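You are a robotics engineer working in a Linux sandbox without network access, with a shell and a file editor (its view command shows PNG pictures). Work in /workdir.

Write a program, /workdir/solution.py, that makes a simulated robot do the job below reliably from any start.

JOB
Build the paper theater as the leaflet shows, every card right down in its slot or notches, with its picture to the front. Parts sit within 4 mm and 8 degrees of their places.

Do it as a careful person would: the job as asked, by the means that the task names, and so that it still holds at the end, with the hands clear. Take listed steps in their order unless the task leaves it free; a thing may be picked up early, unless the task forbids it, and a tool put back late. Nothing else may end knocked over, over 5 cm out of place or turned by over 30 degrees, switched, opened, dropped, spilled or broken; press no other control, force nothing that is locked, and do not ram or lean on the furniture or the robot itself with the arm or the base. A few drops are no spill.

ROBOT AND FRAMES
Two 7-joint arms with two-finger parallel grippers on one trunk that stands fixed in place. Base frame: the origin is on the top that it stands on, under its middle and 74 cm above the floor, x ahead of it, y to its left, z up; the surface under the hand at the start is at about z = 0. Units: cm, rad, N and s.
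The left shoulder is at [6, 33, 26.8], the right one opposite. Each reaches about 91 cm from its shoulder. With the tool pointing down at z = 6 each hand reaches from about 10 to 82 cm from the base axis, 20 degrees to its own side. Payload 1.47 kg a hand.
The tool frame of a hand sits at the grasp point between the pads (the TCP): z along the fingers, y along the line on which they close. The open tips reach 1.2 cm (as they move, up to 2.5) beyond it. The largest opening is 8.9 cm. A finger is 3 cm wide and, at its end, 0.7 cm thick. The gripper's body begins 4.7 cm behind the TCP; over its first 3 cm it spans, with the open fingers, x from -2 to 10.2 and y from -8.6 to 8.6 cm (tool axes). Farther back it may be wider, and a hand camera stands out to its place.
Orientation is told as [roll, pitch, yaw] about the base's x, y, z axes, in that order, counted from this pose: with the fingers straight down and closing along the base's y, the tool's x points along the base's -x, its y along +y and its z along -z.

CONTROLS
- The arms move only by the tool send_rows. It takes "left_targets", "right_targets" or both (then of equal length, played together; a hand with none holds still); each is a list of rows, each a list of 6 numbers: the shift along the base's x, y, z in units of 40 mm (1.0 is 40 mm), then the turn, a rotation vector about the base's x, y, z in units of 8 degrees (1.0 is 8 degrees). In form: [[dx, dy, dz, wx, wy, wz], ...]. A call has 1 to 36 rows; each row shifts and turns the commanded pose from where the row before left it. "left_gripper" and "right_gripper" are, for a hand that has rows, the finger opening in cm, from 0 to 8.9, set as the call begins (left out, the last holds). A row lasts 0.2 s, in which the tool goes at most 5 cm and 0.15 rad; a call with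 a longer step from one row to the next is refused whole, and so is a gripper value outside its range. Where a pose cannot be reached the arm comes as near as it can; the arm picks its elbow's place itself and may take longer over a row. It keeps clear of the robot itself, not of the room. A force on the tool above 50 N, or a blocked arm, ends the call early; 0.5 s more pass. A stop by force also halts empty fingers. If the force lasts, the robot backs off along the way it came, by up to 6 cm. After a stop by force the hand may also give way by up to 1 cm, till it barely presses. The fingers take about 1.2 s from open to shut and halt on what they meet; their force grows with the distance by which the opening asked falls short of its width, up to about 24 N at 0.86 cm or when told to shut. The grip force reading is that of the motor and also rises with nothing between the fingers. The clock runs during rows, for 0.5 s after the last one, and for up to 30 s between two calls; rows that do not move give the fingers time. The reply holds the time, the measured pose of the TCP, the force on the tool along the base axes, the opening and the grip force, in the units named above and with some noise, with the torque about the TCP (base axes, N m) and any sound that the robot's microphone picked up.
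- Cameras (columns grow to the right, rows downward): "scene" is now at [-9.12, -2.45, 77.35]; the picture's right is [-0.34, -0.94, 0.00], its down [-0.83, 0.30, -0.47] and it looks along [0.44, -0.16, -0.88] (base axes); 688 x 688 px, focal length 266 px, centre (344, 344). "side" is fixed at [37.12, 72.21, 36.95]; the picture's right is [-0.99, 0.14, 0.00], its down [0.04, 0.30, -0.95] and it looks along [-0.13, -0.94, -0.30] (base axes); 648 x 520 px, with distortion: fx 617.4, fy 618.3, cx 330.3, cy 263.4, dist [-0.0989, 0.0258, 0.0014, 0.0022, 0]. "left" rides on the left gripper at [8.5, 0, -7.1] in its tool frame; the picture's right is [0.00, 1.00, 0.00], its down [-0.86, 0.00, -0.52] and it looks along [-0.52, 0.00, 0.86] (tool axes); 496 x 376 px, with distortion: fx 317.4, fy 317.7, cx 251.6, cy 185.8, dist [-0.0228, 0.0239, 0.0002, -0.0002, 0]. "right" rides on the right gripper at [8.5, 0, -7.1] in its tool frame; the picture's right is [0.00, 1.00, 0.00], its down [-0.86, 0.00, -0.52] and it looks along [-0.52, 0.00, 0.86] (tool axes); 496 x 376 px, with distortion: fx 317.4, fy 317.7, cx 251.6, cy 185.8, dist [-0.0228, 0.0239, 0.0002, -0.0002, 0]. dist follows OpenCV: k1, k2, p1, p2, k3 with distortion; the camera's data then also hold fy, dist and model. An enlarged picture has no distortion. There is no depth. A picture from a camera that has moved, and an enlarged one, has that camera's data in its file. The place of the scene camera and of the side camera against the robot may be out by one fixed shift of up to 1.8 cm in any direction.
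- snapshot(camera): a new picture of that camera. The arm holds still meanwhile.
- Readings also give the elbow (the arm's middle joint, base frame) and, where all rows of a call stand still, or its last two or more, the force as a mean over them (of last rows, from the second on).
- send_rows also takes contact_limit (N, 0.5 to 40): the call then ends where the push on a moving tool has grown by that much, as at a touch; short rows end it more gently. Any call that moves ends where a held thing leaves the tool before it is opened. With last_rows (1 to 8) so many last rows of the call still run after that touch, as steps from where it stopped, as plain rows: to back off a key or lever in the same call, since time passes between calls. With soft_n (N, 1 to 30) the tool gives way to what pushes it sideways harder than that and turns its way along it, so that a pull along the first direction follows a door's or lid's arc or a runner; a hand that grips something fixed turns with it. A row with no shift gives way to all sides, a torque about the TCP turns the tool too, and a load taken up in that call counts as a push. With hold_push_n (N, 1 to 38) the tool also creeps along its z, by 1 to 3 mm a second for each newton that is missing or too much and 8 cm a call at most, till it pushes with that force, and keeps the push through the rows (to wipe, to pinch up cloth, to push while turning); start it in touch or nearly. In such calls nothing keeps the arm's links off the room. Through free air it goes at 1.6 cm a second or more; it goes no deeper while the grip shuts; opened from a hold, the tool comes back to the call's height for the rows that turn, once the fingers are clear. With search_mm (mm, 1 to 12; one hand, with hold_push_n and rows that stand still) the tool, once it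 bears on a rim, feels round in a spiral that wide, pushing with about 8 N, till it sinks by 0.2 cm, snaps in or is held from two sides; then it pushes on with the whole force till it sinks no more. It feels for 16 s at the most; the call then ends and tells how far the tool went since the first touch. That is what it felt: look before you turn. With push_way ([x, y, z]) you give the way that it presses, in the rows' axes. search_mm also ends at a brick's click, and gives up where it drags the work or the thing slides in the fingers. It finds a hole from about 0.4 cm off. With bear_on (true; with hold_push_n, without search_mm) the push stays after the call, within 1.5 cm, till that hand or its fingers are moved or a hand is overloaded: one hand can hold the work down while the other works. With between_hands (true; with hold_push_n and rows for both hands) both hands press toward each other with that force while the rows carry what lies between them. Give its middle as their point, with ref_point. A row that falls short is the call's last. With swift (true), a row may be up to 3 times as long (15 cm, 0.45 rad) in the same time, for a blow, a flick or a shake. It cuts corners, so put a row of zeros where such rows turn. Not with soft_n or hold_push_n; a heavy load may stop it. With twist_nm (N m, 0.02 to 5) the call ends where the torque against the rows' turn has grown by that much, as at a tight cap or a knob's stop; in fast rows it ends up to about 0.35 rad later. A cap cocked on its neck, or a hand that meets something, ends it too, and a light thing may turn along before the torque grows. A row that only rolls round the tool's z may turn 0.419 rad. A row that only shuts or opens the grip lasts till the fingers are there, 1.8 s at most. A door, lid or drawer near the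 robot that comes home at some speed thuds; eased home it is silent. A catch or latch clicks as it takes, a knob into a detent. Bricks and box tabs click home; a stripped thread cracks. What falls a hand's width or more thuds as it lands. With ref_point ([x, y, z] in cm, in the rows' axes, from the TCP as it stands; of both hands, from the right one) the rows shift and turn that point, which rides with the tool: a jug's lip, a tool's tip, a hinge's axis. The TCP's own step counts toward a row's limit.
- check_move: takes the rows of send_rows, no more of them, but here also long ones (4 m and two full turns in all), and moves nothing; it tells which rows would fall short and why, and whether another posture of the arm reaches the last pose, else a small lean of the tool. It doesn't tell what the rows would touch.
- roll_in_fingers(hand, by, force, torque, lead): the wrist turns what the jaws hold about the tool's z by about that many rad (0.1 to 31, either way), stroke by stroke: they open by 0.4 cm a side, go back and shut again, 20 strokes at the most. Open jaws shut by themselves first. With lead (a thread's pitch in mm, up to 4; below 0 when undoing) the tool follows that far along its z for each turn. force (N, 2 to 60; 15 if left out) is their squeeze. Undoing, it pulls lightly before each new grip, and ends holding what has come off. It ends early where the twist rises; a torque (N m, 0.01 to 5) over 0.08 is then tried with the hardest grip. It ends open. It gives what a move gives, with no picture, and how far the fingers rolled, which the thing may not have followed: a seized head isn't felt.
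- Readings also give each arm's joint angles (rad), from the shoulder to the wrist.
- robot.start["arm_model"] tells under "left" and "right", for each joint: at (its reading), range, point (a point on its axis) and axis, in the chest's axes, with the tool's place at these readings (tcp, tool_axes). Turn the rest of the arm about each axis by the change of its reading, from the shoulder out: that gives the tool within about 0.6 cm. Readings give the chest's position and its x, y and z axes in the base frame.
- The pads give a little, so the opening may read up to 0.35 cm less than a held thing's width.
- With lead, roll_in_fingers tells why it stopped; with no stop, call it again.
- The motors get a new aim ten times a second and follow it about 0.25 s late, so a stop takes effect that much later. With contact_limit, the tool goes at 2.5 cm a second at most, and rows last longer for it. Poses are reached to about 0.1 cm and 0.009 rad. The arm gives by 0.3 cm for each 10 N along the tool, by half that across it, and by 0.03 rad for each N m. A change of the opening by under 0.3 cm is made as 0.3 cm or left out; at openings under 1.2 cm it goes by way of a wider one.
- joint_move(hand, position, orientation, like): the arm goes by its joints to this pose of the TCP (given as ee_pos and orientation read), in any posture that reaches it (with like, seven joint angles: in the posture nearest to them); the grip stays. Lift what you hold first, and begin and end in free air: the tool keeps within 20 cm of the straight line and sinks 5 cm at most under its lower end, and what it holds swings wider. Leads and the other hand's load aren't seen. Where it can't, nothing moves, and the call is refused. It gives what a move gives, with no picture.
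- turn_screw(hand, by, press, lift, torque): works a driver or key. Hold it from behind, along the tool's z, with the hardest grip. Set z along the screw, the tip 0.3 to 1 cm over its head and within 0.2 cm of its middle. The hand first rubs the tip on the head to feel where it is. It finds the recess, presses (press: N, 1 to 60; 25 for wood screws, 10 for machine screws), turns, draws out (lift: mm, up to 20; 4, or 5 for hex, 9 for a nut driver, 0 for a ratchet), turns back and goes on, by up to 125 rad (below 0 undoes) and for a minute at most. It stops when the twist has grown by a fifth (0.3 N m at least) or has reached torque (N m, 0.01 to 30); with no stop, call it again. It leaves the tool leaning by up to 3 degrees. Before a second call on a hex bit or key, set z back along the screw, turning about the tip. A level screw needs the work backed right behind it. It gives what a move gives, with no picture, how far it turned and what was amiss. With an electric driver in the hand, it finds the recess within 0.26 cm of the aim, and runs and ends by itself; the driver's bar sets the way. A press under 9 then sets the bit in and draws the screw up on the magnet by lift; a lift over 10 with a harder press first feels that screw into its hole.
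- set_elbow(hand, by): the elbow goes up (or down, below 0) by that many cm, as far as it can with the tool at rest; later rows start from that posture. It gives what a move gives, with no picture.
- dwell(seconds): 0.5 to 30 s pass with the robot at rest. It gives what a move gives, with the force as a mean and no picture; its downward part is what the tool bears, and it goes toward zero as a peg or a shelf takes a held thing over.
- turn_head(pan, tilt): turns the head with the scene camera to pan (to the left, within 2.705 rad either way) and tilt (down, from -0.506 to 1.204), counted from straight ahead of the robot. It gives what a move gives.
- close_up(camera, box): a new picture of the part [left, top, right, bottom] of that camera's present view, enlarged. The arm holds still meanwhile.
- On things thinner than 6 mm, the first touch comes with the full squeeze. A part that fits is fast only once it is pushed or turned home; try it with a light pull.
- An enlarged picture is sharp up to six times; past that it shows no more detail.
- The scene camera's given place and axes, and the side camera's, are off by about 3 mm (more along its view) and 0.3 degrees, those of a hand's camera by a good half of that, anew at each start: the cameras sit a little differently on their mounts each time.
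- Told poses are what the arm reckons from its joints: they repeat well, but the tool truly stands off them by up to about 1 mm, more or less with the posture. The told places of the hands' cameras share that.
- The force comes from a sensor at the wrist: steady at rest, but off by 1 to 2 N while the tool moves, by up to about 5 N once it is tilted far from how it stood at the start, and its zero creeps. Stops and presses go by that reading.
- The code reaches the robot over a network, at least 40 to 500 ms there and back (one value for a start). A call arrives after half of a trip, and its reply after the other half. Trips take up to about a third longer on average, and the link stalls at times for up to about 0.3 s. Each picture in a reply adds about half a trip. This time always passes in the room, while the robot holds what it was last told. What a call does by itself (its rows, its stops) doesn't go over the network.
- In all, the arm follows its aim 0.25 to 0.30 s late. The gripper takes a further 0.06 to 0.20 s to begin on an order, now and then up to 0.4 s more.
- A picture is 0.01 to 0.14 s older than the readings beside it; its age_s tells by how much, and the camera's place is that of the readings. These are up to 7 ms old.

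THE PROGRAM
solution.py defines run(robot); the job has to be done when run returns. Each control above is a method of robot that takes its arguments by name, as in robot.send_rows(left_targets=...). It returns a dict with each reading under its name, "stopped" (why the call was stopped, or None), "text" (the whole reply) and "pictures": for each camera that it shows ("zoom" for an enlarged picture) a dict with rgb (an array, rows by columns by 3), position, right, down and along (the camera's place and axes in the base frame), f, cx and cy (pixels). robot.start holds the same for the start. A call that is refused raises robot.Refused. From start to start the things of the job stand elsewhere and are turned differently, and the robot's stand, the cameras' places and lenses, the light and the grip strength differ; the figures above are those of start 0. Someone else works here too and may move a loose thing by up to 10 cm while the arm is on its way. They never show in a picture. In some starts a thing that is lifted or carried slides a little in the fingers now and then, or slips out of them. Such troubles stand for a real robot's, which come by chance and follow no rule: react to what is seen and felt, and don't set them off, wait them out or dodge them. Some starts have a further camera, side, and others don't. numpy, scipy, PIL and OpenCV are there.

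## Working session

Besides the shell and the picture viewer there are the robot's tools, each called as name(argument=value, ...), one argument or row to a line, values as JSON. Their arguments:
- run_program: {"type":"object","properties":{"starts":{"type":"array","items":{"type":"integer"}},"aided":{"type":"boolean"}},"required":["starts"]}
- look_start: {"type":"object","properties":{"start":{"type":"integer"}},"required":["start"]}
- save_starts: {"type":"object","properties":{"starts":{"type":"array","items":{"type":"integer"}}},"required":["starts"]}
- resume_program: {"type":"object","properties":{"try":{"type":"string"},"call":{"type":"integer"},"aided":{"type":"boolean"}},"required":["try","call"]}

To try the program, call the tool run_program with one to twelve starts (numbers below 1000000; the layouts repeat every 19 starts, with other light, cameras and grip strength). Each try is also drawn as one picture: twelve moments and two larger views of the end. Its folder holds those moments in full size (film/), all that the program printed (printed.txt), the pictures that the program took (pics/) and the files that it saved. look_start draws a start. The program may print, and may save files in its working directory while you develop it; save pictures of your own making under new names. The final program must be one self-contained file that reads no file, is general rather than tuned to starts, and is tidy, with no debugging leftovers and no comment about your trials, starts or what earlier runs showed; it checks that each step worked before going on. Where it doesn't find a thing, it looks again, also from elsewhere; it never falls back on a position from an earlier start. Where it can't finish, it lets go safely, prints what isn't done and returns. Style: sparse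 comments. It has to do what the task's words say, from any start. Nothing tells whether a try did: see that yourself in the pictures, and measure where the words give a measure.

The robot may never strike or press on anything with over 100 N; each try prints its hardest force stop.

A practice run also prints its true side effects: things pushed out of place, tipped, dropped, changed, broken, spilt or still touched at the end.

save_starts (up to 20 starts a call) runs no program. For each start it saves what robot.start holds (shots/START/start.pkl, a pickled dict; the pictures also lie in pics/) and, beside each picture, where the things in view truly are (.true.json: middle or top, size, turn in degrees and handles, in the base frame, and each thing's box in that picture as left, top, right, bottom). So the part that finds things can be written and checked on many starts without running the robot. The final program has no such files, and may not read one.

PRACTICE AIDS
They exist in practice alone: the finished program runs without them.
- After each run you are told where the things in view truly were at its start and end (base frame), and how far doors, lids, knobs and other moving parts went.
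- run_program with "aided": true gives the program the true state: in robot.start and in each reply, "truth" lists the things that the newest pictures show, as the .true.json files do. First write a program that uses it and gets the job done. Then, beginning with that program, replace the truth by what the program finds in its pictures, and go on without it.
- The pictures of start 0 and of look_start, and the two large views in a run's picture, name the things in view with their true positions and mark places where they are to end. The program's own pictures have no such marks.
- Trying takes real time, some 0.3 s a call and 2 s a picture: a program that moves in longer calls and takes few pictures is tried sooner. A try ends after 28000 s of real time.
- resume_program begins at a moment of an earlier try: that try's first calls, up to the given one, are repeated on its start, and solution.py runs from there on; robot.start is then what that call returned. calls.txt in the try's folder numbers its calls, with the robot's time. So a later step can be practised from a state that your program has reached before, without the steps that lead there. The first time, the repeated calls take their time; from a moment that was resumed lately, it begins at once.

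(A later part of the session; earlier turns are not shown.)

```bash
cd /workdir && cat src/c_vision3.py
```

```text
# ---------------------------------------------------------------- getting hold of a fallen card

MAP_CELL = 0.25
MAP = np.stack(np.meshgrid(np.arange(-30, 74, MAP_CELL), np.arange(-76, 76, MAP_CELL), 0, indexing="ij"), -1)[:, :, 0]
FEET = ((0, 0, 5.7), (6, 33, 7.7), (6, -33, 7.7))
HEADINGS = 24
AWKWARD = 16
GAPE = 1.7

Grasp = namedtuple("Grasp", "cost plan tool opening")
Slide = namedtuple("Slide", "cost hand station tools opening motion")


def table_edge(overview):
    """How far forward the table's front edge lies."""
    x, y = np.arange(3, -28, -0.1), np.r_[-20:-11, 12:21]
    strange = overview.at(np.stack(np.broadcast_arrays(x[None], y[:, None], 0), -1), overview.strange)[1]
    rough = x[np.argmax(np.median(strange, axis=0) > 0)]
    edges = Edges(np.stack(np.broadcast_arrays(rough, y, 0), 1), np.tile([1.0, 0, 0], (len(y), 1)))
    _, off, shows = nearest_edges(overview.view, np.eye(4), edges, None, 0.7)
    return rough + np.median(off[shows]) if shows.any() else -np.inf


def map_cells(points):
    cells = np.rint((points[..., :2] - MAP[0, 0, :2]) / MAP_CELL).astype(int)
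    return tuple(np.clip(cells[..., axis], 0, MAP.shape[axis] - 1) for axis in (0, 1))


def distance_to(mask):
    return cv2.distanceTransform((~mask).astype(np.uint8), cv2.DIST_L2, 5) * MAP_CELL


@functools.cache
def hand_points(opening, step):
    """Points all over the gripper's surface."""
    points = []
    for box in hand_boxes(opening) + np.tile([-0.08, 0.08], 3):
        axes = [np.linspace(a, b, 2 + int((b - a) / step)) for a, b in box.reshape(3, 2)]
        grid = np.stack(np.meshgrid(*axes), -1).reshape(-1, 3)
        points.append(grid[((grid == box[0::2]) | (grid == box[1::2])).any(1)])
    return np.vstack(points)


class Terrain:
    """How high things stand on the table: the known ones, and whatever else the sightings show."""

    def __init__(self, boards, cards, sightings, fallen=np.zeros((0, 3))):
        self.boards, self.edge = boards, table_edge(sightings[0])
        bare, covered, under_card = np.zeros((3, *MAP.shape[:2]), bool)
        for sighting in sightings:
            in_sight, strange = sighting.at(MAP, sighting.strange)
            bare |= in_sight & (strange < -0.5)
            covered |= in_sight & (strange > 0.5)
        under_card[map_cells(fallen)] = True
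        to_feet = np.min([norm(MAP[..., :2] - (x, y)) - radius for x, y, radius in FEET], 0)
        things = covered & ~bare & ~grown(under_card, 13) & (to_feet > 1) & (MAP[..., 0] > self.edge + 0.8)
        things = grown(~grown(~things, 5), 5)
        tops = np.zeros(things.shape, np.float32)
        for card in cards:
            points = apply(card.berth.pose, card.fine)
            np.maximum.at(tops, map_cells(points), points[:, 2] + 0.1)
        self.heights = np.max([top_under(boards, MAP), cv2.dilate(tops, np.ones((3, 3))), 3.0 * (to_feet < 0),
                               things * np.minimum(10 + 1.2 * distance_to(~things), 27)], 0).astype(np.float32)
        self.heights[MAP[..., 0] < self.edge + 0.25] = -70
        self.highest = cv2.dilate(self.heights, cv2.getStructuringElement(cv2.MORPH_ELLIPSE, (37, 37)))

    def under(self, points):
        return self.heights[map_cells(points)]

    def around(self, points):
        return self.highest[map_cells(points)]

    def clearance(self, tools, opening, step=0.6):
        """How high the gripper is above all things, for each of its poses."""
        tools = np.asarray(tools)
        points = hand_points(opening, step) @ tools[..., :3, :3].swapaxes(-1, -2) + tools[..., None, :3, 3]
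        return (points[..., 2] - self.under(points)).min(-1)


@functools.cache
def all_grips(card):
    """The usual grips, and others all round the outline that give the pads enough to hold."""
    grips, flat = list(card.grips), card.fine[:, ::2]
    for lean in np.radians(np.arange(-165, 181, 15)):
        axes = np.array([(math.cos(lean), -math.sin(lean)), (-math.sin(lean), -math.cos(lean))])
        across, along = axes @ flat.T
        for aside in np.linspace(across.min() + 0.7, across.max() - 0.7, 2 * int(np.ptp(across) / 2.4) + 1):
            beneath = along[np.abs(across - aside) < 1.4]
            for depth in (2.1, 1.6, 1.2):
                tip = beneath.min() + depth
                area, (u, z) = 0.04 * (beneath < tip).sum(), (aside, tip) @ axes
                leverage = abs(aside - axes[0] @ card.centre[::2])
                if area > 1.2:
                    grips.append(Grip(u, z, lean, 1.5 + 2 * min(abs(lean), 1.5) + 0.25 * leverage
                                      + 0.8 * short_of(area, 4) + 1.5 * short_of(depth, 2)))
    body = hand_boxes(1)[14:]
    return [grip for grip in grips
            if max(box_distance(body, apply(holding(grip, flip), card.points)) for flip in (0, np.pi)) > 0.3]


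def cheapest_ways(costs, start, turn_length):
    """From a start in a grid of costs by heading, x and y: the cost of getting to each node, and the node before."""
    nodes = np.arange(costs.size).reshape(costs.shape)
    links = []
    for step in ((1, 0, 0), (0, 1, 0), (0, 0, 1), (0, 1, 1), (0, 1, -1)):
        weights = (costs + np.roll(costs, step, (0, 1, 2))) / 2 * (turn_length if step[0] else math.hypot(*step))
        usable = np.isfinite(weights)
        links.append((weights[usable], nodes[usable], np.roll(nodes, step, (0, 1, 2))[usable]))
    weights, heads, tails = map(np.concatenate, zip(*links))
    graph = csr_matrix((weights, (heads, tails)), (costs.size,) * 2)
    totals, before = dijkstra(graph, directed=False, indices=nodes[start], return_predecessors=True)
    return totals.reshape(costs.shape), before


class Salvage:
    """Plans for a card that lies at some pose: to take it by its faces, or to slide it to the table's edge for that."""

    def __init__(self, planner, card, pose, terrain, failed):
        self.planner, self.card, self.pose, self.terrain, self.failed = planner, card, pose, terrain, failed
        self.centre = apply(pose, card.centre)
        self.landing = functools.cache(self.best_landing)

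    def best_landing(self, hand, grip, flip):
        hold = holding(grip, flip)
        if abs(grip.lean) > deg(80) or hold[0, 2] < -0.1:
            return Landing(AWKWARD, None, None, None)
        return self.planner.landing(self.card, hand, hold, self.card.seats, self.card.rests, AWKWARD)

    def hand_cost(self, hand):
        return 0.06 * norm(self.centre - self.planner.arms[hand].points[0])

    def doubt(self, hand, tool):
        """What speaks against a tool pose because ones like it have failed."""
        return sum((4 + 2 * (hand == its_hand)) * are_close(tool, other, 2.5, 0.4) for its_hand, other in self.failed)

    def approach(self, hand, tool, card_pose, opening):
        """The station for moving the open fingers over a card's edge; its cost tells of any crowding."""
        points = apply(card_pose, self.card.points)
        local = apply(inverse(tool), points)
        back = tool @ shift(z=local[np.abs(local[:, 0]) < 2, 2].min() - TIP - 1.2)
        way = [tool, (tool + back) / 2] + [shift(z=up) @ back for up in (0, 2, 5, 9, 14)]
        gap = self.terrain.clearance(way, opening).min()
        if gap < 0 or min(box_distance(hand_boxes(opening), apply(inverse(pose), points)) for pose in way) < 0.35:
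            return Station(99, back, None)
        station = self.planner.station(hand, back, max(CRUISE + 5 - back[2, 3], 5), self.terrain, [tool])
        return station._replace(cost=station.cost + 8 * short_of(gap, 0.3))

    def grasp(self):
        """The best way to take the card as it lies; one that leads to no berth is awkward."""
        options = []
        for grip in all_grips(self.card):
            for flip in (0, np.pi):
                hold = holding(grip, flip)
                cost = grip.cost + AWKWARD * (abs(grip.lean) > deg(80) or hold[0, 2] < -0.1)
                for pitch, opening in ((0, GAPE), (20, GAPE + 0.2), (-20, GAPE + 0.2), (40, GAPE + 0.5), (-40, GAPE + 0.5)):
                    tool = self.pose @ inverse(hold) @ shift(z=TIP - 0.6) @ turn(x=deg(pitch)) @ shift(z=0.6 - TIP)
                    if tool[2, 2] < 0.3 and self.terrain.clearance(tool, opening, 20) > 0:
                        options += [(cost + (pitch / 16) ** 2 + self.hand_cost(hand) + self.doubt(hand, tool),
                                     hand, grip, flip, tool, opening) for hand in HANDS]
        best = Grasp(TOO_COSTLY, None, None, None)
        for cost, hand, grip, flip, tool, opening in sorted(options, key=lambda option: option[0])[:600]:
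            if cost + 1 >= best.cost:
                break
            pick = self.approach(hand, tool, self.pose, opening)
            if cost + pick.cost < best.cost:
                landing = self.landing(hand, grip, flip)
                cost += pick.cost + (landing.cost if cost < AWKWARD or landing.berth else 0)
                plan = Plan(cost, hand, holding(grip, flip), pick, landing)
                best = min(best, Grasp(cost, plan, tool, opening), key=by_cost)
        return best

    def edge_goals(self, hand):
        """Poses of the card, part way over the table's edge, at which a level hand takes it well; y is left open."""
        goals, leans = [], set()
        for grip in sorted(all_grips(self.card), key=by_cost):
            for flip in (0, np.pi):
                hold = holding(grip, flip)
                face_up = hold[1, 1] * self.pose[2, 1]
                tool = (shift(self.terrain.edge - 0.3, 0, HALF_THICK) @ turn(y=np.pi / 2)
                        @ turn(z=math.copysign(np.pi / 2, face_up)) @ shift(z=-TIP))
                firm = apply(tool @ hold, self.card.centre)[0] > self.terrain.edge + 0.8
                if firm and len(goals) < 4 and grip.lean not in leans and self.landing(hand, grip, flip).berth:
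                    leans.add(grip.lean)
                    goals.append((grip.cost + self.landing(hand, grip, flip).cost, tool, tool @ hold))
        return goals

    def sliding_costs(self, nodes):
        """What it costs to have the card at nodes of the map, by its heading, and how much of it is on obstacles."""
        terrain, rim = self.terrain, apply(self.pose, self.card.points)
        blocked = terrain.heights > 0.3
        for board in terrain.boards:
            if rim[:, 2].min() > board.top - 0.3 and top_under([board], self.centre):
                blocked &= (top_under([board], MAP) == 0) | (terrain.heights > board.top + 0.3)
        nearness = short_of(distance_to(blocked), 1.6) ** 2 + 3 * blocked
        overlaps = np.zeros((2, HEADINGS, *blocked[nodes].shape))
        for k in range(HEADINGS):
            footprint = np.zeros((101, 101), np.float32)
            flat = apply(turn(z=2 * np.pi * k / HEADINGS) @ shift(*-self.centre) @ self.pose, self.card.fine)
            footprint[tuple(np.rint(flat[:, :2].T / MAP_CELL).astype(int) + 50)] = MAP_CELL ** 2
            overlaps[:, k] = [cv2.filter2D(np.float32(field), -1, footprint)[nodes] for field in (blocked, nearness)]
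        inside = MAP[nodes][..., 0] - terrain.edge
        costs = (1 + np.maximum(overlaps[1], 0) + 0.3 * short_of(distance_to(terrain.heights > 6)[nodes], 8)
                 + 0.4 * short_of(norm(MAP[nodes] - (2, 0, 0)), 13) + 2 * short_of(inside, 4) + np.where(inside > 0.2, 0, np.inf))
        costs[:, [0, -1]] = costs[:, :, [0, -1]] = np.inf
        return costs, overlaps[0]

    def way_to_edge(self):
        """Motions that take the card, about a cm at a time, along the best way to the table's edge."""
        cell = map_cells(self.centre)
        nodes = tuple(slice(index % 4, None, 4) for index in cell)
        start, places = (0, cell[0] // 4, cell[1] // 4), MAP[nodes][..., :2]
        costs, overlap = self.sliding_costs(nodes)
        costs[overlap > 0.3 + overlap[start] * (norm(places - self.centre[:2]) < 9)] = np.inf
        totals, before = cheapest_ways(costs, start, 2 * np.pi / HEADINGS * (2 + self.card.half_width / 3))
        ends = []
        for hand in HANDS:
            for cost, tool, goal in self.edge_goals(hand):
                x, y, _ = apply(goal, self.card.centre)
                heading = wrap(yaw_of(goal) - yaw_of(self.pose))
                k, row = round(heading * HEADINGS / 2 / np.pi) % HEADINGS, np.abs(places[:, 0, 0] - x - 0.3).argmin()
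                for column in np.flatnonzero(np.isfinite(totals[k, row]) & (places[0, :, 1] * self.planner.arms[hand].side > 0)):
                    along = shift(y=places[0, column, 1] - y)
                    off_middle = abs(along[1, 3]) - 16
                    ends.append((totals[k, row, column] + 8 * cost + 0.5 * off_middle ** 2, hand, along @ tool, along @ goal, heading, (k, row, column)))
        for _, hand, tool, goal, heading, node in sorted(ends, key=lambda end: end[0])[:60]:
            if self.approach(hand, tool, goal, GAPE).cost + self.doubt(hand, tool) < 6:
                way, index = [(heading, *apply(goal, self.card.centre)[:2])], np.ravel_multi_index(node, costs.shape)
                while (index := before[index]) >= 0:
                    k, row, column = np.unravel_index(index, costs.shape)
                    way.append((2 * np.pi * k / HEADINGS, *places[row, column]))
                way = np.array(way[:max(len(way) - 1, 1)] + [(0, *self.centre[:2])])[::-1]
                way[:, 0] = np.unwrap(way[:, 0])
                way[1:-1] = gaussian_filter1d(way, 1.5, axis=0, mode="nearest")[1:-1]
                return np.array([planar(x, y, yaw) @ shift(*-self.centre[:2]) for yaw, x, y in way])
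        return None

    def presses(self):
        """Ways for both fingertips to bear on the card: their cost, the tool's pose, its opening and the two spots."""
        card = self.card
        firm = cv2.erode(np.pad(card.mask, 50), np.ones((6, 6)))
        for opening, angle in itertools.product((0, 2.5, 6), np.radians(np.arange(0, 360, 30))):
            apart = (opening / 2 + 0.36) * np.array([math.cos(angle), 0, math.sin(angle)])
            pairs = card.inside[:, None] + [apart, -apart]
            columns, rows = np.rint(pairs[..., ::2] * 10 + (150, 50)).astype(int).T
            spots = apply(self.pose, pairs[firm[rows, columns].all(0)]) + (0, 0, HALF_THICK)
            hollow = (spots[..., 2] - self.terrain.under(spots)).max(1) - 2 * HALF_THICK
            costs = 0.3 * norm(spots.mean(1) - self.centre) + 3 * short_of(-hollow, -0.15) + 3 / (1 + opening)
            usable = np.flatnonzero((hollow < 1.3) & (np.ptp(spots[..., 2], axis=1) < 0.2))
            for k in {*spread_over(usable, 7), usable[costs[usable].argmin()]} if len(usable) else ():
                x, y, _ = spots[k, 0] - spots[k, 1]
                for lean in np.radians([0, 25, -25]):
                    tool = (shift(*spots[k].mean(0)) @ turn(z=math.atan2(y, x) - np.pi / 2) @ turn(y=lean)
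                            @ shift(-1.3 * np.sign(lean)) @ TOOL_DOWN @ shift(z=-TIP))
                    yield costs[k] + 6 * abs(lean), tool, opening, spots[k]

    def slide(self):
        """The best press for sliding the card some way; the last bit, to the very edge, is a slide of its own."""
        motions = self.way_to_edge() if abs(self.pose[2, 1]) > 0.75 else None
        if motions is None:
            return None
        if len(motions) > 9:
            motions = motions[:-4]
        if abs(self.pose[2, 1]) < 0.997:
            clear = [self.terrain.under(apply(motion @ self.pose, self.card.points)).max() < 0.3 for motion in motions]
            motions = motions[:np.argmax(clear + [True]) + 4]
        options = []
        for cost, tool, opening, spots in self.presses():
            levels = self.terrain.under(spots @ motions[:, :3, :3].swapaxes(1, 2) + motions[:, None, :3, 3] - (0.3, 0, 0))
            going = (np.abs(levels - levels[0]).max(1) < 0.2) & (self.terrain.clearance(motions @ shift(z=0.5) @ tool, opening, 1.6) > 0)
            reach = np.argmin(np.r_[going, False])
            for count in {reach, reach // 2, reach // 4} - {0, 1}:
                left_out = 12 * (1 - count / len(motions)) + 8 / count
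                options += [(cost + left_out + self.hand_cost(hand) + self.doubt(hand, tool), hand, motions[:count], tool, opening)
                            for hand in HANDS]
        best = Slide(TOO_COSTLY, *[None] * 5)
        for cost, hand, motions, tool, opening in sorted(options, key=lambda option: option[0])[:200]:
            if cost + 1 >= best.cost:
                break
            tools = motions @ tool
            if self.terrain.clearance(shift(z=0.5) @ tools, opening).min() > 0:
                station = self.planner.station(hand, tool, CRUISE + 3 - tool[2, 3], self.terrain, tools[::-3][::-1])
                best = min(best, Slide(cost + station.cost, hand, station, tools, opening, motions[-1]), key=by_cost)
        return best if best.hand else None


def laying_station(planner, terrain, card, hand, hold):
    """The station for setting a held card down aslant where the table is bare, so that it comes to lie flat."""
    room = distance_to((terrain.heights > 0.3) | (terrain.heights < 0))
    points, options = apply(hold, card.points), []
    for yaw, tilt in itertools.product(np.radians(np.arange(0, 360, 30)), (deg(45), -deg(45))):
        tool = turn(z=yaw) @ turn(x=tilt) @ TOOL_DOWN
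        lowest = apply(tool, np.vstack([points, hand_points(3, 20)]))[:, 2].min()
        tool = shift(*-apply(tool @ hold, card.centre)[:2], 0.5 - lowest) @ tool
        lying = apply(tool, points * (1, 1, 1.4) - (0, 0, 0.4 * points[:, 2].max()))
        for x, y in itertools.product(range(4, 25, 4), range(-24, 25, 4)):
            crowding = short_of(room[map_cells(lying + (x, y, 0))].min(), 4)
            options.append((crowding ** 2 + 0.1 * math.hypot(x - 8, y - 16 * planner.arms[hand].side), shift(x, y) @ tool))
    best = Station(TOO_COSTLY, None, None)
    for cost, tool in sorted(options, key=lambda option: option[0]):
        if cost + 1 >= best.cost:
            break
        away = tool @ shift(z=-7)
        if terrain.clearance([tool, away, shift(z=4) @ tool], 3).min() > 0:
            station = planner.station(hand, tool, CRUISE, terrain, [away])
            best = min(best, station._replace(cost=cost + station.cost), key=by_cost)
    if best.posture is None:
        raise Trouble("there is no room to lay the card down")
    return best
```

```bash
cd /workdir && cat src/c_vision.py; cat dev/wrap.py dev/x_drop.py dev/mk.py dev/brief.sh
```

```text
# ---------------------------------------------------------------- pictures

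WOOD = np.array([2.5, -1.5, -0.25], np.float32)
MOUTH = 0.195
CARD_PLANE = turn(x=np.pi / 2)


class View:
    """A picture, its camera, and the parts of it that known things hide."""

    def __init__(self, picture):
        self.rgb = picture["rgb"].astype(np.float32)
        self.pose = np.eye(4)
        self.pose[:3] = np.column_stack([picture[key] for key in ("right", "down", "along", "position")])
        self.focal = np.array([picture["f"], picture.get("fy", picture["f"])])
        self.centre = np.array([picture["cx"], picture["cy"]]) - 0.5
        self.lens = picture.get("dist", np.zeros(5))
        self.clear = np.pad(np.ones(np.subtract(self.rgb.shape[:2], 4), np.uint8), 2)

    def project(self, points):
        local = apply(inverse(self.pose), points)
        flat = np.clip(local[..., :2] / np.maximum(local[..., 2:], 0.1), -4, 4)
        k1, k2, p1, p2, _ = self.lens
        square = (flat ** 2).sum(-1, keepdims=True)
        bent = flat * (1 + k1 * square + k2 * square ** 2 + 2 * (flat @ (p2, p1))[..., None]) + square * (p2, p1)
        return bent * self.focal + self.centre

    def sample(self, points):
        """The colours at a grid of points, and which of them are in plain sight."""
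        pixels = self.project(points).astype(np.float32)
        return (cv2.remap(self.rgb, pixels, None, cv2.INTER_LINEAR),
                cv2.remap(self.clear, pixels, None, cv2.INTER_NEAREST) > 0)

    def eye(self, pose):
        """The camera's place in another frame."""
        return apply(inverse(pose), self.pose[:3, 3])

    def pixel(self, pose):
        return norm(self.eye(pose)) / self.focal[0]

    def behind(self, solids):
        """This view without the parts that convex solids hide."""
        view = copy.copy(self)
        view.clear = self.clear.copy()
        if len(solids):
            for pixels in np.clip(self.project(np.array(solids)), -3000, 3000).astype(np.int32):
                hull = cv2.convexHull(pixels)
                cv2.fillConvexPoly(view.clear, hull, 0)
                cv2.polylines(view.clear, [hull], True, 0, 4)
        return view


def hand_solids(tool, opening, count=None):
    return [apply(tool, corners(box)) for box in hand_boxes(opening)[:count]]


def card_solids(card, pose, floor=0.0, lean=0.02):
    """Convex pieces that cover a card above a height, with room for a slight lean."""
    solids = np.array([corners((a, b, -1, 1, max(low, floor), high)) for a, b, low, high in card.strips if high > floor])
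    solids[..., 1] *= HALF_THICK + lean * solids[..., 2]
    return list(apply(pose, solids))


def tint_share(view, card, pose):
    """How much of a card's face shows the card's main hue, and how much of the face is in sight."""
    colours, clear = view.sample(apply(pose, card.inside[card.inside[:, 2] > 0.3 * card.height])[None])
    hue, saturation, _ = cv2.cvtColor(colours / 255, cv2.COLOR_RGB2HSV)[0].T
    alike = (np.abs(wrap(np.radians(hue - card.hue))) < deg(22)) & (saturation > 0.15)
    return (alike & clear[0]).sum() / (clear.sum() + 1), clear.mean()


def shows_a_picture(view, card, pose):
    """Whether the face turned to the camera is many-coloured; the backs are plain."""
    face = upright(np.stack(np.meshgrid(np.arange(200) / 10 - 10, np.arange(150) / 10), -1),
                   math.copysign(HALF_THICK, view.eye(pose)[1]))
    colours, clear = view.sample(apply(pose, face))
    inner = cv2.erode(card.mask * clear, np.ones((5, 5)), borderValue=0) > 0
    if inner.sum() < 100:
        return None
    off = np.log(colours[inner] + 8)
    off -= np.median(off, axis=0)
    return bool(np.percentile(norm(off - off.mean(1, keepdims=True)), 93) > 0.105)


Edges = namedtuple("Edges", "points normals")
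Fit = namedtuple("Fit", "pose quality count")


def flat_edges(loops, z, step, margin=0.0):
    points, normals = outline_samples(loops, step, margin)
    return Edges(np.insert(points, 2, z, axis=1), np.insert(normals, 2, 0, axis=1))


def joined(parts):
    return Edges(*(np.vstack(column) for column in zip(*parts)))


def chosen(edges, which):
    return Edges(edges.points[which], edges.normals[which])


def facing(edges, eye):
    """How squarely the side faces at these edges are turned to the eye."""
    sight = eye - edges.points
    return (sight * edges.normals).sum(1) / norm(sight)


def board_edges(board, eye):
    """A board's outline and its slots' rims; the normals point away from the wood."""
    a, b = board.half_size
    outline = flat_edges([[(-a, -b), (a, -b), (a, b), (-a, b)]], board.top, 0.6, 0.8)
    side_shows = facing(outline, eye)
    outline.points[side_shows > 0.3, 2] = 0
    outline = chosen(outline, (side_shows < 0.03) | (side_shows > 0.3))
    rims = [[(u - half + 0.07, v - MOUTH), (u - half + 0.07, v + MOUTH),
             (u + half - 0.07, v + MOUTH), (u + half - 0.07, v - MOUTH)] for u, v, half in board.slots]
    return joined([outline, flat_edges(rims, board.top, 0.7, 0.15)])


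def card_edges(card, eye):
    """A card's outline in its own plane: that of the near face, and of the far one where it shows."""
    edges = flat_edges(card.loops, math.copysign(HALF_THICK, eye[2]), 0.08 * math.sqrt(card.half_width + card.height), 0.06)
    far = chosen(edges, facing(edges, eye) > 0.35)
    return joined([edges, Edges(far.points * (1, 1, -1), far.normals)])


def edge_strength(view, pose, edges, offsets, inside, blur=1.0):
    """How sharply the colour changes at offsets along the normals; inside is the colour that must fall."""
    points = apply(pose, edges.points[:, None] + offsets[:, None] * edges.normals[:, None])
    along = (np.cross(edges.normals, (0, 0, 0.08)) @ pose[:3, :3].T)[:, None]
    colours, clear = view.sample(points)
    colours = (colours + view.sample(points + along)[0] + view.sample(points - along)[0]) / 3
    pixel = view.pixel(pose) / (offsets[1] - offsets[0])
    width = max(0.7 * pixel, blur)
    slope = gaussian_filter1d(colours, width, axis=1, order=1, mode="nearest") * math.hypot(width, pixel)
    level = (colours[clear].mean() if clear.any() else 0) + 30
    return (norm(slope) if inside is None else -slope @ inside) / (0.06 * level) * clear, clear


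def levers(edges, eye):
    """How far each edge seems to move along its normal for small shifts and turns of its frame."""
    sight = eye - edges.points
    normals = edges.normals.copy()
    normals[:, 2] = -(normals * sight).sum(1) / sight[:, 2]
    return np.hstack([normals, np.cross(edges.points, normals)])


def vote(view, pose, edges, inside, reach, swing):
    """The pose, within a reach and a swing in the edges' plane, at which most of them show."""
    lever = levers(edges, view.eye(pose))[:, [0, 1, 5]]
    arm = np.abs(lever[:, 2]).max()
    grain = max(reach, swing * arm / 1.5) / 12
    count = math.ceil((1.5 * reach + swing * arm) / (grain / 2)) + 2
    strength, clear = edge_strength(view, pose, edges, np.arange(-count, count + 1) * grain / 2, inside, 1.5)
    strength = maximum_filter1d(np.tanh(strength / 2.5), 3, axis=1)
    strength = np.where(clear, strength, strength[clear].mean() if clear.any() else 0)
    spans = [np.linspace(-span, span, 1 + 2 * math.ceil(span * scale / grain))
             for span, scale in ((reach, 1), (reach, 1), (swing, arm))]
    moves = np.stack(np.meshgrid(*spans), -1).reshape(-1, 3)
    places = np.rint(moves @ lever.T / (grain / 2)).astype(int) + count
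    scores = strength[np.arange(len(lever)), places].sum(1) - norm(moves * (1, 1, arm)) / reach
    return pose @ planar(*moves[scores.argmax()])


def nearest_edges(view, pose, edges, inside, reach):
    """The edges in sight, how far off their places they show, and which of them show at all."""
    offsets = np.linspace(-1.25 * reach, 1.25 * reach, 41)
    strength, clear = edge_strength(view, pose, edges, offsets, inside)
    seen = clear.all(1)
    strength = strength[seen]
    peaks = (strength[:, 1:-1] > strength[:, :-2]) & (strength[:, 1:-1] >= strength[:, 2:])
    best = (peaks * strength[:, 1:-1] * short_of((offsets[1:-1] / (1.3 * reach)) ** 2, 1)).argmax(1)
    rows = np.arange(len(best))
    before, at, after = (strength[rows, best + k] for k in range(3))
    between = np.clip(0.5 * (before - after) / np.minimum(before - 2 * at + after, -1e-6), -0.5, 0.5)
    off = offsets[best + 1] + between * (offsets[1] - offsets[0])
    return chosen(edges, seen), off, peaks[rows, best] & (at > 0.45) & (np.abs(off) < reach)


def robust_solve(lever, off, scale, prior, so_far):
    """Least squares in which outliers count for little and the whole move is pulled toward zero."""
    move = np.zeros(lever.shape[1])
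    pull = 1 / np.square(prior)
    for _ in range(6):
        weights = 1 / (scale ** 2 + (off - lever @ move) ** 2)
        move = np.linalg.solve((lever.T * weights) @ lever + np.diag(pull), lever.T @ (weights * off) - pull * so_far)
    return move


def refine(view, pose, edges, inside, prior):
    """Fits edges closely; the quality is the share of those in sight that show at their places."""
    slack = 0.1 + 0.5 * view.pixel(pose)
    total = np.zeros(6)
    for reach in (2.2 * slack, 1.6 * slack, 1.4 * slack):
        seen, off, shows = nearest_edges(view, pose, edges, inside, reach)
        lever = levers(seen, view.eye(pose))
        move = robust_solve(lever[shows], off[shows], 0.4 * reach, prior, total)
        total += move
        pose = pose @ nudge(move)
    good = shows & (np.abs(off - lever @ move) < slack)
    across = np.abs(seen.normals[:, 0]) > 0.7
    return Fit(pose, min((good[part].sum() + 2) / (part.sum() + 2) for part in (across, ~across)), good.sum())


def fit_board(view, board, pose, cards, reach):
    """Fits a board near a pose; cards are (card, pose on the board) for those that stand on it."""
    def without_cards(at):
        return view.behind([solid for card, local in cards
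                            for solid in card_solids(card, at @ local, board.top - local[2, 3])])

    while reach > 0.3:
        pose = vote(without_cards(pose), pose, board_edges(board, view.eye(pose)), WOOD, reach, reach / 14)
        reach /= 4
    height = 0.001 * view.eye(pose)[2] if view.eye(pose)[2] < 60 else 0.5
    return refine(without_cards(pose), pose, board_edges(board, view.eye(pose)), WOOD, (0.1, 0.1, height, 1e-4, 1e-4, 0.01))


def fit_card(view, card, pose, reach, swing):
    """Fits a card's outline in the plane in which it is expected."""
    middle = shift(y=card.height / 2)
    plane = pose @ CARD_PLANE
    edges = card_edges(card, view.eye(plane))
    about_middle = edges._replace(points=edges.points - middle[:3, 3])
    while reach > 0.2:
        plane = vote(view, plane @ middle, about_middle, None, reach, swing) @ inverse(middle)
        reach, swing = reach / 3.5, swing / 3.5
    fit = refine(view, plane, edges, None, (0.3, 0.3, 1, 1e-4, 1e-4, 0.05))
    sight = view.eye(fit.pose @ middle)
    onto_plane = shift(*-(inverse(plane) @ fit.pose)[2, 3] * sight / sight[2])
    return fit._replace(pose=fit.pose @ onto_plane @ inverse(CARD_PLANE))


def camera_fix(views, board, pose):
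    """From views of a bare board all round: the camera's error on its mount, the board's pose, the scatter."""
    fix, total = np.eye(4), np.zeros(12)
    prior = np.repeat([0.25, 0.003, 1, 1e-4], 3)
    prior[8], prior[11] = 1e-3, 0.1
    for reach in (0.9, 0.5, 0.3, 0.2, 0.2):
        rows, offs, seen_count = [], [], 0
        for told in views:
            view = copy.copy(told)
            view.pose = told.pose @ fix
            seen, off, shows = nearest_edges(view, pose, board_edges(board, view.eye(pose)), WOOD, reach)
            lever = levers(seen, view.eye(pose))[shows]
            to_camera = inverse(view.pose) @ pose
            normals = lever[:, :3] @ to_camera[:3, :3].T
            rows.append(np.hstack([-normals, -np.cross(apply(to_camera, seen.points[shows]), normals), lever]))
            offs.append(off[shows])
            seen_count += len(off)
        rows, offs = np.vstack(rows), np.concatenate(offs)
        move = robust_solve(rows, offs, 0.4 * reach, prior, total)
        total += move
        fix, pose = fix @ nudge(move[:6]), pose @ nudge(move[6:])
    good = np.abs(offs - rows @ move) < 0.12
    return fix, Fit(levelled(pose), good.sum() / (seen_count + 1), good.sum())


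def board_guesses(view, board, middle, span, count):
    """Poses round a middle at which a patch of wood of a board's size shows."""
    cell, half = 0.5, 30
    x, y = (centre + np.arange(-extent, extent + cell, cell) for centre, extent in zip(middle, np.add(span, half * cell)))
    colours, clear = view.sample(np.stack(np.broadcast_arrays(x[None], y[:, None], board.top), -1))
    red, blue = colours[..., 0], colours[..., 2]
    wood = (np.clip(((red - blue) / (red + blue + 5) - 0.14) / 0.06, -1, 1) * clear).astype(np.float32)
    grid = np.stack(np.meshgrid(*[np.arange(-half, half + 1) * cell] * 2), -1)
    yaws = np.radians(np.arange(0, 180, 5))
    scores = []
    for yaw in yaws:
        out = (np.abs(grid @ turn(z=yaw)[:2, :2]) - board.half_size).max(-1)
        template = 0.3 * (out < 0) + 0.7 * ((out < 0) & (out > -2)) - 1.0 * ((out > 0) & (out < 2))
        scores.append(cv2.matchTemplate(wood, (template / np.abs(template).sum()).astype(np.float32), cv2.TM_CCORR))
    scores = np.array(scores)
    for _ in range(count):
        k, row, column = np.unravel_index(scores.argmax(), scores.shape)
        if scores[k, row, column] < 0.2:
            return
        yield planar(x[column + half], y[row + half], yaws[k])
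        scores[np.abs(wrap(2 * (yaws - yaws[k]))) < 1.2, max(row - 12, 0):row + 13, max(column - 12, 0):column + 13] = -1


# ======== development wrapper (not part of the final program)
import pickle, traceback, time, base64
np.set_printoptions(precision=3, suppress=True, linewidth=220)
DEV = dict(cards=None, resume=None, extra=None)
class Proxy:
    def __init__(s, robot):
        s._r = robot; s.start = robot.start; s.Refused = robot.Refused; s.log = []; s.t = 0; s.truth = {}; s.n = 0; s.npic = 0
    def __getattr__(s, name):
        def f(**k):
            s.n += 1
            try: r = getattr(s._r, name)(**k)
            except s.Refused as e:
                print('   REFUSED #%d' % s.n, name, k.get('hand'), np.round(k.get('like', 0), 2), e); s.log.append((s.n, name, k, {'refused': str(e)})); raise
            s.t = r.get('t', s.t)
            s.npic += len(r.get('pictures') or {})
            slim = {a: b for a, b in r.items() if a != 'pictures'}
            slim['pictures'] = {c: {a: b for a, b in p.items() if a != 'rgb'} for c, p in (r.get('pictures') or {}).items()}
            s.log.append((s.n, name, k, slim))
            if r.get('stopped') and 'as much as was asked' not in r['stopped']: print('   STOP #%d' % s.n, name, r['stopped'][:200])
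            for key in r:
                if 'out of reach' in key: print('   SHORT #%d' % s.n, r[key][:150])
                if 'sound' in key or 'hear' in key: print('   SOUND #%d' % s.n, key, r[key])
            return r
        return f
def boards(b): return dict(base=b.base, sky=b.holders[0], arch=b.holders[1])
def fp(p): return '(%.2f %.2f %.2f°)' % (p[0, 3], p[1, 3], math.degrees(yaw_of(p)))
def wrap_method(cls, name, after):
    orig = getattr(cls, name)
    def f(self, *a, **k):
        try: r = orig(self, *a, **k)
        except Exception as e:
            if not hasattr(e, 'told'): e.told = 1; print('   ! #%d %s: %s %s' % (PX.n, name, type(e).__name__, e))
            raise
        if after: after(self, r, *a, **k)
        return r
    setattr(cls, name, f)
_fit_board, _fit_card, _camera_fix = fit_board, fit_card, camera_fix
LAST = {}; FITS = []
def fit_board(view, board, pose, cards, reach):
    r = _fit_board(view, board, pose, cards, reach); LAST['b'] = (r, inverse(pose) @ r.pose, reach)
    FITS.append(('board', PX.npic, [k for k, b in boards(BD).items() if b is board][0], view.pose, pose, [(c.name, l) for c, l in cards], reach, tuple(r), np.packbits(view.clear))); return r
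def fit_card(view, card, pose, *a, **k):
    r = _fit_card(view, card, pose, *a, **k); LAST['c'] = r if LAST.get('cn') != PX.n or r.quality > LAST['c'].quality else LAST['c']; LAST['cn'] = PX.n
    FITS.append(('card', PX.npic, card.name, view.pose, pose, a, k, tuple(r), np.packbits(view.clear))); return r
def camera_fix(*a):
    r = _camera_fix(*a); print('  camera_fix', r[0][:3, 3], rotvec(r[0]) * 1000, fp(r[1].pose), 'q%.2f n%d' % r[1][1:]); return r
def _look(self, r, hand, board, *a, **k):
    f, d, reach = LAST['b']; print('  #%d look %s q%.2f n%d reach %g d%s' % (PX.n, fp(board.pose), f.quality, f.count, reach, fp(d)))
def _show(self, r, *a):
    d = inverse(self.plan.hold) @ self.hold; print('  #%d show q%.2f d' % (PX.n, LAST['c'].quality), d[[0, 2], 3], '%.2f°' % math.degrees(rotvec(d)[1]), 'raw', np.round((inverse(self.rig.tool(self.hand) @ self.plan.hold) @ LAST['c'].pose)[[0, 2], 3], 2))
def _plan(self, p, card, *a):
    LAST['hold'] = p.hold; t = inverse(p.hold)
    print('== %s #%d t%.0f %s cost %.1f lean %.0f u %.1f' % (card.name, PX.n, PX.t, p.hand, p.cost, math.degrees(math.atan2(-t[0, 2], -t[2, 2])), t[0, 3]))
    STATES[PX.n] = snapshot_state(BD)
STATES = {}
def berth_state(b, c, berth):
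    if berth is None: return None
    if berth in c.seats + c.rests: return (c.seats + c.rests).index(berth)
    return (b.boards.index(berth.board), berth.local, berth.depth)
def berth_from(b, c, s):
    return None if s is None else (c.seats + c.rests)[s] if isinstance(s, int) else Berth(b.boards[s[0]], s[1], s[2])
OV = {}
def snapshot_state(b):
    cur = LAST.get('cur', b.cards[0])
    if b.overview is not None and not OV:
        v = b.overview.view
        OV.update(view={k: x for k, x in v.__dict__.items() if k not in ('rgb', 'clear')}, jpg=cv2.imencode('.jpg', v.rgb.astype(np.uint8), [1, 93])[1], boards=[x.pose for x in b.boards], joints={h: b.rig.joints(h) for h in HANDS})
    return pickle.dumps(dict(boards={k: v.pose for k, v in boards(b).items()}, cards=[(berth_state(b, c, c.berth), c.home, c.facing_known) for c in b.cards], mount=b.mount_error, head=b.head_error,
        trail=b.trail, cur=b.cards.index(cur), origin=berth_state(b, cur, b.tried.origin), headview={k: (v if k not in ('rgb', 'clear') else None) for k, v in b.rig.head.__dict__.items()}))
def restore_state(b, blob):
    d = pickle.loads(base64.b64decode(blob)); OV.update(pickle.loads(base64.b64decode(DEV['ov'])))
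    v = View(dict(PX.start['pictures']['scene'], rgb=cv2.imdecode(OV['jpg'], 1))); v.__dict__.update(OV['view'])
    for x, p in zip(b.boards, OV['boards']): x.pose = p
    joints = b.rig.joints; b.rig.joints = lambda h: OV['joints'][h]; b.overview = b.sighting(v, np.array([25, 0, 0])); b.rig.joints = joints
    for k, v in d['boards'].items(): boards(b)[k].pose = v
    for c, (s, home, fk) in zip(b.cards, d['cards']): c.berth, c.home, c.facing_known = berth_from(b, c, s), home, fk
    b.mount_error, b.head_error, b.trail = d['mount'], d['head'], d['trail']
    cur = b.cards[d['cur']]; DEV['first'] = d['cur']; DEV['origin'] = (cur, berth_from(b, cur, d['origin']))
    b.rig.head = View(PX.start['pictures']['scene']); b.rig.head.__dict__.update({k: v for k, v in d['headview'].items() if v is not None})
_line = Rig.line
def line(self, hand, poses, pace=2.5, limit=None, rest=0):
    r = _line(self, hand, poses, pace, limit, rest)
    if pace < 0.3 or not r:
        hold = BD.hold if BD.card is not None else np.eye(4)
        e = inverse(poses[-1] @ hold) @ self.tool(hand) @ hold
        print('    #%d line %s z%.2f err' % (PX.n, 'ok  ' if r else 'STOP', (self.tool(hand) @ hold)[2, 3]), np.round(e[:3, 3], 2), np.round(rotvec(e) * 1000), 'F', self.state[hand + '_ft_force'], self.opening(hand), limit)
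    return r
Rig.line = line
_swing = Rig.swing
def swing(self, hand, pose, posture):
    r = _swing(self, hand, pose, posture); d = self.joints(hand) - posture
    if np.abs(d).max() > 0.4: print('    #%d swing posture off' % PX.n, d)
    return r
Rig.swing = swing
wrap_method(Builder, 'look', _look); wrap_method(Builder, 'show', _show); wrap_method(Planner, 'plan', _plan)
wrap_method(Builder, 'search', lambda s, r, v, b: r and print('  #%d found' % PX.n, b.name, fp(b.pose)))
wrap_method(Builder, 'calibrate', lambda s, r, h: print('  head', h, apply(s.head_error[h], (15, 0, 29)) - (15, 0, 29), rotvec(s.head_error[h]) * 1000))
for _n in ('advance', 'calibrate_mount', 'find'): wrap_method(Builder, _n, None)
wrap_method(Builder, 'feed_in', lambda s, r, *a: print('  fed %.2f' % r))
wrap_method(Builder, 'press_home', lambda s, r, *a: print('  pressed %.2f' % r))
wrap_method(Planner, 'press_plan', lambda s, r, *a: print('  press with', r[0], 'yaw %.0f cost %.1f' % (math.degrees(yaw_of(inverse(r[1]) @ TOOL_DOWN)), r[2].cost)))
def pose_text(card, p): return 'c(%.1f %.1f %.1f) n%s up%s' % (*apply(p, card.centre), np.round(p[:3, 1], 2), np.round(p[:3, 2], 2))
TRUE = {}
def true_text(card):
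    key = 'notched rail' if 'rail' in card.name else card.name; ts = [t for t in BD.rig.state.get('truth', []) if t['name'].startswith(key)]
    return ' '.join('T%s y%.0f t%.0f' % (t['centre'], t['yaw'], t['tilt']) for t in ts)
_verdict = Hunt.verdict
def verdict(self, *a):
    t = time.process_time(); r = _verdict(self, *a)
    print('  #%d verdict n%d r%.2f l%.2f' % (PX.n, len(self.sightings), *r[1:]), pose_text(self.card, r[0]), 'mid', np.round(apply(r[0], (0, 0, self.card.height / 2)), 1), true_text(self.card)); FITS.append(('verdict', PX.npic, self.card.name, r, [s.view.pose for s in self.sightings])); return r
Hunt.verdict = verdict
_recover = Builder.recover
def recover(self, card):
    STATES[PX.n] = snapshot_state(self); print('>> recover %s #%d t%.0f' % (card.name, PX.n, PX.t)); _recover(self, card)
    if card.berth: print('  berth', card.berth.board.name, fp(card.berth.local), card.facing_known)
Builder.recover = recover
def _grasp(self, g):
    if not g.plan: return print('  no grasp')
    h = inverse(g.plan.hold); print('  grasp %s c%.1f lean %.0f tip(%.1f %.1f) pitch %.0f z%s -> %s' % (g.plan.hand, g.cost, math.degrees(math.atan2(-h[0, 2], -h[2, 2])), *apply(h, (0, 0, TIP))[::2], math.degrees(math.asin((inverse(self.pose) @ g.tool)[1, 2])), np.round(g.tool[:3, 2], 2), g.plan.landing.berth and g.plan.landing.berth.board.name))
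wrap_method(Salvage, 'grasp', _grasp)
wrap_method(Salvage, 'slide', lambda s, r: print('  slide', r and '%s c%.1f n%d o%.1f lean %.0f edge %.2f to %s' % (r.hand, r.cost, len(r.tools), r.opening, math.degrees(math.acos(min(1, -r.tools[0][2, 2]))), s.terrain.edge, pose_text(s.card, r.motion @ s.pose))))
wrap_method(Rig, 'wipe', lambda s, r, h, p, f: print('    #%d wiped err' % PX.n, np.round((s.tool(h) - p[-1])[:3, 3], 2), np.round(rotvec(s.tool(h) @ inverse(p[-1])) * 1000), 'F', s.state[h + '_ft_force']))
wrap_method(Builder, 'lay_down', lambda s, r: print('  #%d laid down' % PX.n, s.trail[0]))
wrap_method(Builder, 'shut_on', lambda s, r, c, h, *a: s.tried.poses and print('  #%d shut' % PX.n, r, s.rig.opening(h), s.rig.state[h + '_ft_force']))
wrap_method(Builder, 'survey', lambda s, r: print('  edge %.2f' % table_edge(s.overview)))
_pict = shows_a_picture
def shows_a_picture(view, card, pose):
    r = _pict(view, card, pose); print('    picture', r, 'front toward camera', view.eye(pose)[1] < 0); return r
def report(truth):
    b = [t for t in truth if t['name'] == 'theater base']
    if not b: return print('NO BASE IN TRUTH')
    pose = planar(*b[0]['centre'][:2], deg(b[0]['yaw'])); out = []; bad = 0
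    mine = BD.base.pose
    if mine is not None and abs(wrap(yaw_of(mine) - yaw_of(pose))) < deg(0.7) and norm((mine - pose)[:2, 3]) < 0.15: pose = planar(*b[0]['centre'][:2], yaw_of(mine))
    for c in BD.cards:
        want = apply(c.seats[0].local, (0, 0, c.height / 2)); key = 'notched rail' if 'rail' in c.name else c.name
        ts = [t for t in truth if t['name'].startswith(key)]
        if not ts: out.append(c.name + ' ?'); continue
        t = min(ts, key=lambda t: norm(apply(inverse(pose), t['centre']) - want)); e = apply(inverse(pose), t['centre']) - want
        a = math.degrees(wrap(deg(t['yaw']) - yaw_of(pose @ c.seats[0].local))); a = (a + 90) % 180 - 90 if 'rail' in c.name else a
        ok = norm(e) < 0.4 and abs(a) < 8 and t['tilt'] < 8; bad += not ok
        out.append('%s%s %.2f %.2f %.2f y%.0f t%d' % ('' if ok else 'BAD ', c.name.split()[0], *e, a, t['tilt']))
    print('TRUTH bad=%d:' % bad, ' | '.join(out))
_init = Builder.__init__
def init(self, robot):
    global BD
    _init(self, robot); BD = self
    if DEV['resume']:
        restore_state(self, DEV['resume']); self.prepare = lambda: None
Builder.__init__ = init
_advance = Builder.advance
def advance(self, card):
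    if card.home or (DEV['cards'] is not None and self.cards.index(card) not in DEV['cards']): return True
    if self.cards.index(card) < DEV.get('first', 0): return True
    LAST['cur'] = card
    if self.tried.origin is None and DEV.get('origin') and DEV['origin'][0] is card: self.tried.origin = DEV['origin'][1]
    r = _advance(self, card)
    if r and DEV['extra']: DEV['extra'](self, card)
    return r
Builder.advance = advance
_run = run
def run(robot):
    global PX
    PX = Proxy(robot)
    if DEV['resume'] and 'arm_model' not in robot.start: PX.start = {**pickle.loads(base64.b64decode(DEV['start'])), **{k: v for k, v in robot.start.items() if k != 'pictures'}}
    if DEV['resume']: PX.start = dict(PX.start); PX.start['pictures'] = {'scene': dict(rgb=np.zeros((688, 688, 3), np.uint8), right=[1,0,0], down=[0,1,0], along=[0,0,1], position=[0,0,0], f=1, cx=1, cy=1)}
    t0 = time.process_time(); import sys; out = sys.stdout; sys.stdout = open('log.txt', 'w', buffering=1)
    try: _run(PX)
    except Trouble as e: print('GAVE UP', e)
    except Exception: traceback.print_exc(file=__import__('sys').stdout)
    finally:
        try:
            BD.head_view(apply(BD.base.pose, corners((-12, 12, -10, 10, 0, 17))), 'left')
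            if 'truth' in BD.rig.state: report(BD.rig.state['truth'])
        except Exception: traceback.print_exc(file=__import__('sys').stdout)
        print('END t%.0f calls %d pics %d cpu %.0f' % (PX.t, PX.n, PX.npic, time.process_time() - t0))
        sys.stdout = out; print(' '.join(l[:60].strip() for l in open('log.txt') if l.startswith(('TRUTH bad', 'Not fin', 'Traceback', 'END')))[:200])
        pickle.dump(dict(log=PX.log, states=STATES, ov=OV, fits=FITS, start={k: v for k, v in PX.start.items() if k != 'pictures'}), open('log.pkl', 'wb'))

RNG = np.random.default_rng()
def let_slip(b, toward=None):
    h = b.hand; row = np.zeros(6)
    if toward is not None:
        way = toward[:3, 3] - b.rig.tool(h)[:3, 3]; row[:3] = way / max(norm(way), 8) * RNG.uniform(1, 3.5) / 4
    b.rig.rows(h, [row] * 3, **{h + '_gripper': 0.62}); b.rig.aim[h] = b.rig.tool(h)
    b.rig.rows(h, [np.zeros(6)] * 3); b.rig.fingers(h, 0)
    b.check_grip()
def maybe_drop(b, stage, posture=None):
    if b.card is None or DROPS.get(b.card.name, (None,))[0] != stage: return
    _, f = DROPS.pop(b.card.name); h = b.hand; print('  HARNESS drop', stage, '%.2f' % f)
    if stage == 'lift':
        lowest = b.planner.gaps(h, b.rig.joints(h)[None], b.load(h))[2][0]
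        b.rig.rise(h, (CRUISE - lowest) * (0.45 + 0.55 * f)); return let_slip(b)
    q = b.rig.joints(h); arm = b.planner.arms[h]
    _travel(b, h, q + f * (posture - q)); let_slip(b, arm.tool_poses((q + min(f + 0.2, 1) * (posture - q))[None])[0])
_travel, _clear = Builder.travel, Builder.clear_upward
def travel(self, hand, posture):
    if self.load(hand) is not None:
        maybe_drop(self, 'show' if any(np.allclose(s.posture, posture) for s in self.planner.show_stations(hand, self.load(hand))) else 'base', posture)
    return _travel(self, hand, posture)
def clear_upward(self, hand):
    if self.load(hand) is not None: maybe_drop(self, 'lift')
    return _clear(self, hand)
Builder.travel, Builder.clear_upward = travel, clear_upward
NAMES = [c.name for c in make_kit()[2]]
def random_drops(names, p=(0.4, 0.3, 0.3)): return {n: (RNG.choice(['lift', 'show', 'base'], p=p), RNG.uniform(0, 1)) for n in names}
DROPS = {}
#!/usr/bin/env python3
# mk.py [final] [cards=0,1] [resume=run:call] [extra=file]
import sys,glob,pickle,base64
code=''.join(open(f).read() for f in sorted(glob.glob('/workdir/src/*.py')))
a=dict(x.split('=',1) if '=' in x else (x,1) for x in sys.argv[1:])
if 'final' not in a:
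    code+=open('/workdir/dev/wrap.py').read()
    if 'cards' in a: code+="DEV['cards']=[%s]\n"%a['cards']
    if 'resume' in a:
        run,call=a['resume'].split(':'); d=pickle.load(open(glob.glob(f'/workdir/runs/{run}*/log.pkl')[0],'rb'))
        code+="DEV['resume']=%r\nDEV['start']=%r\n"%(base64.b64encode(d['states'][int(call)]),base64.b64encode(pickle.dumps({k:d['start'][k] for k in ('arm_model',)})))
        code+="DEV['ov']=%r\n"%base64.b64encode(pickle.dumps(d['ov']))
    if 'extra' in a: code+=''.join(open(f).read() for f in a['extra'].split(','))
    if 'py' in a: code+=a['py']+'\n'
compile(code,'solution.py','exec'); open('/workdir/solution.py','w').write(code); print(len(code.splitlines()),'lines')
#!/bin/bash
d=$(ls -d /workdir/runs/$1* | head -1); f=$d/log.txt; [ -f $f ] || f=$d/printed.txt
grep -v -E '^\s+(File|return|try:|self\.|r = |~|\^|Builder|above|raise|if not|like)|look .*reach 0|^Traceback|^$|^\.$' $f | cut -c1-${2:-170}
```

```bash
cd /workdir && python3 dev/mk.py cards=0,1,2,3 extra=dev/x_drop.py "py=DROPS={'pine tree':('show',0.95),'cottage':('lift',0.9)}"
```

```text
2468 lines
```

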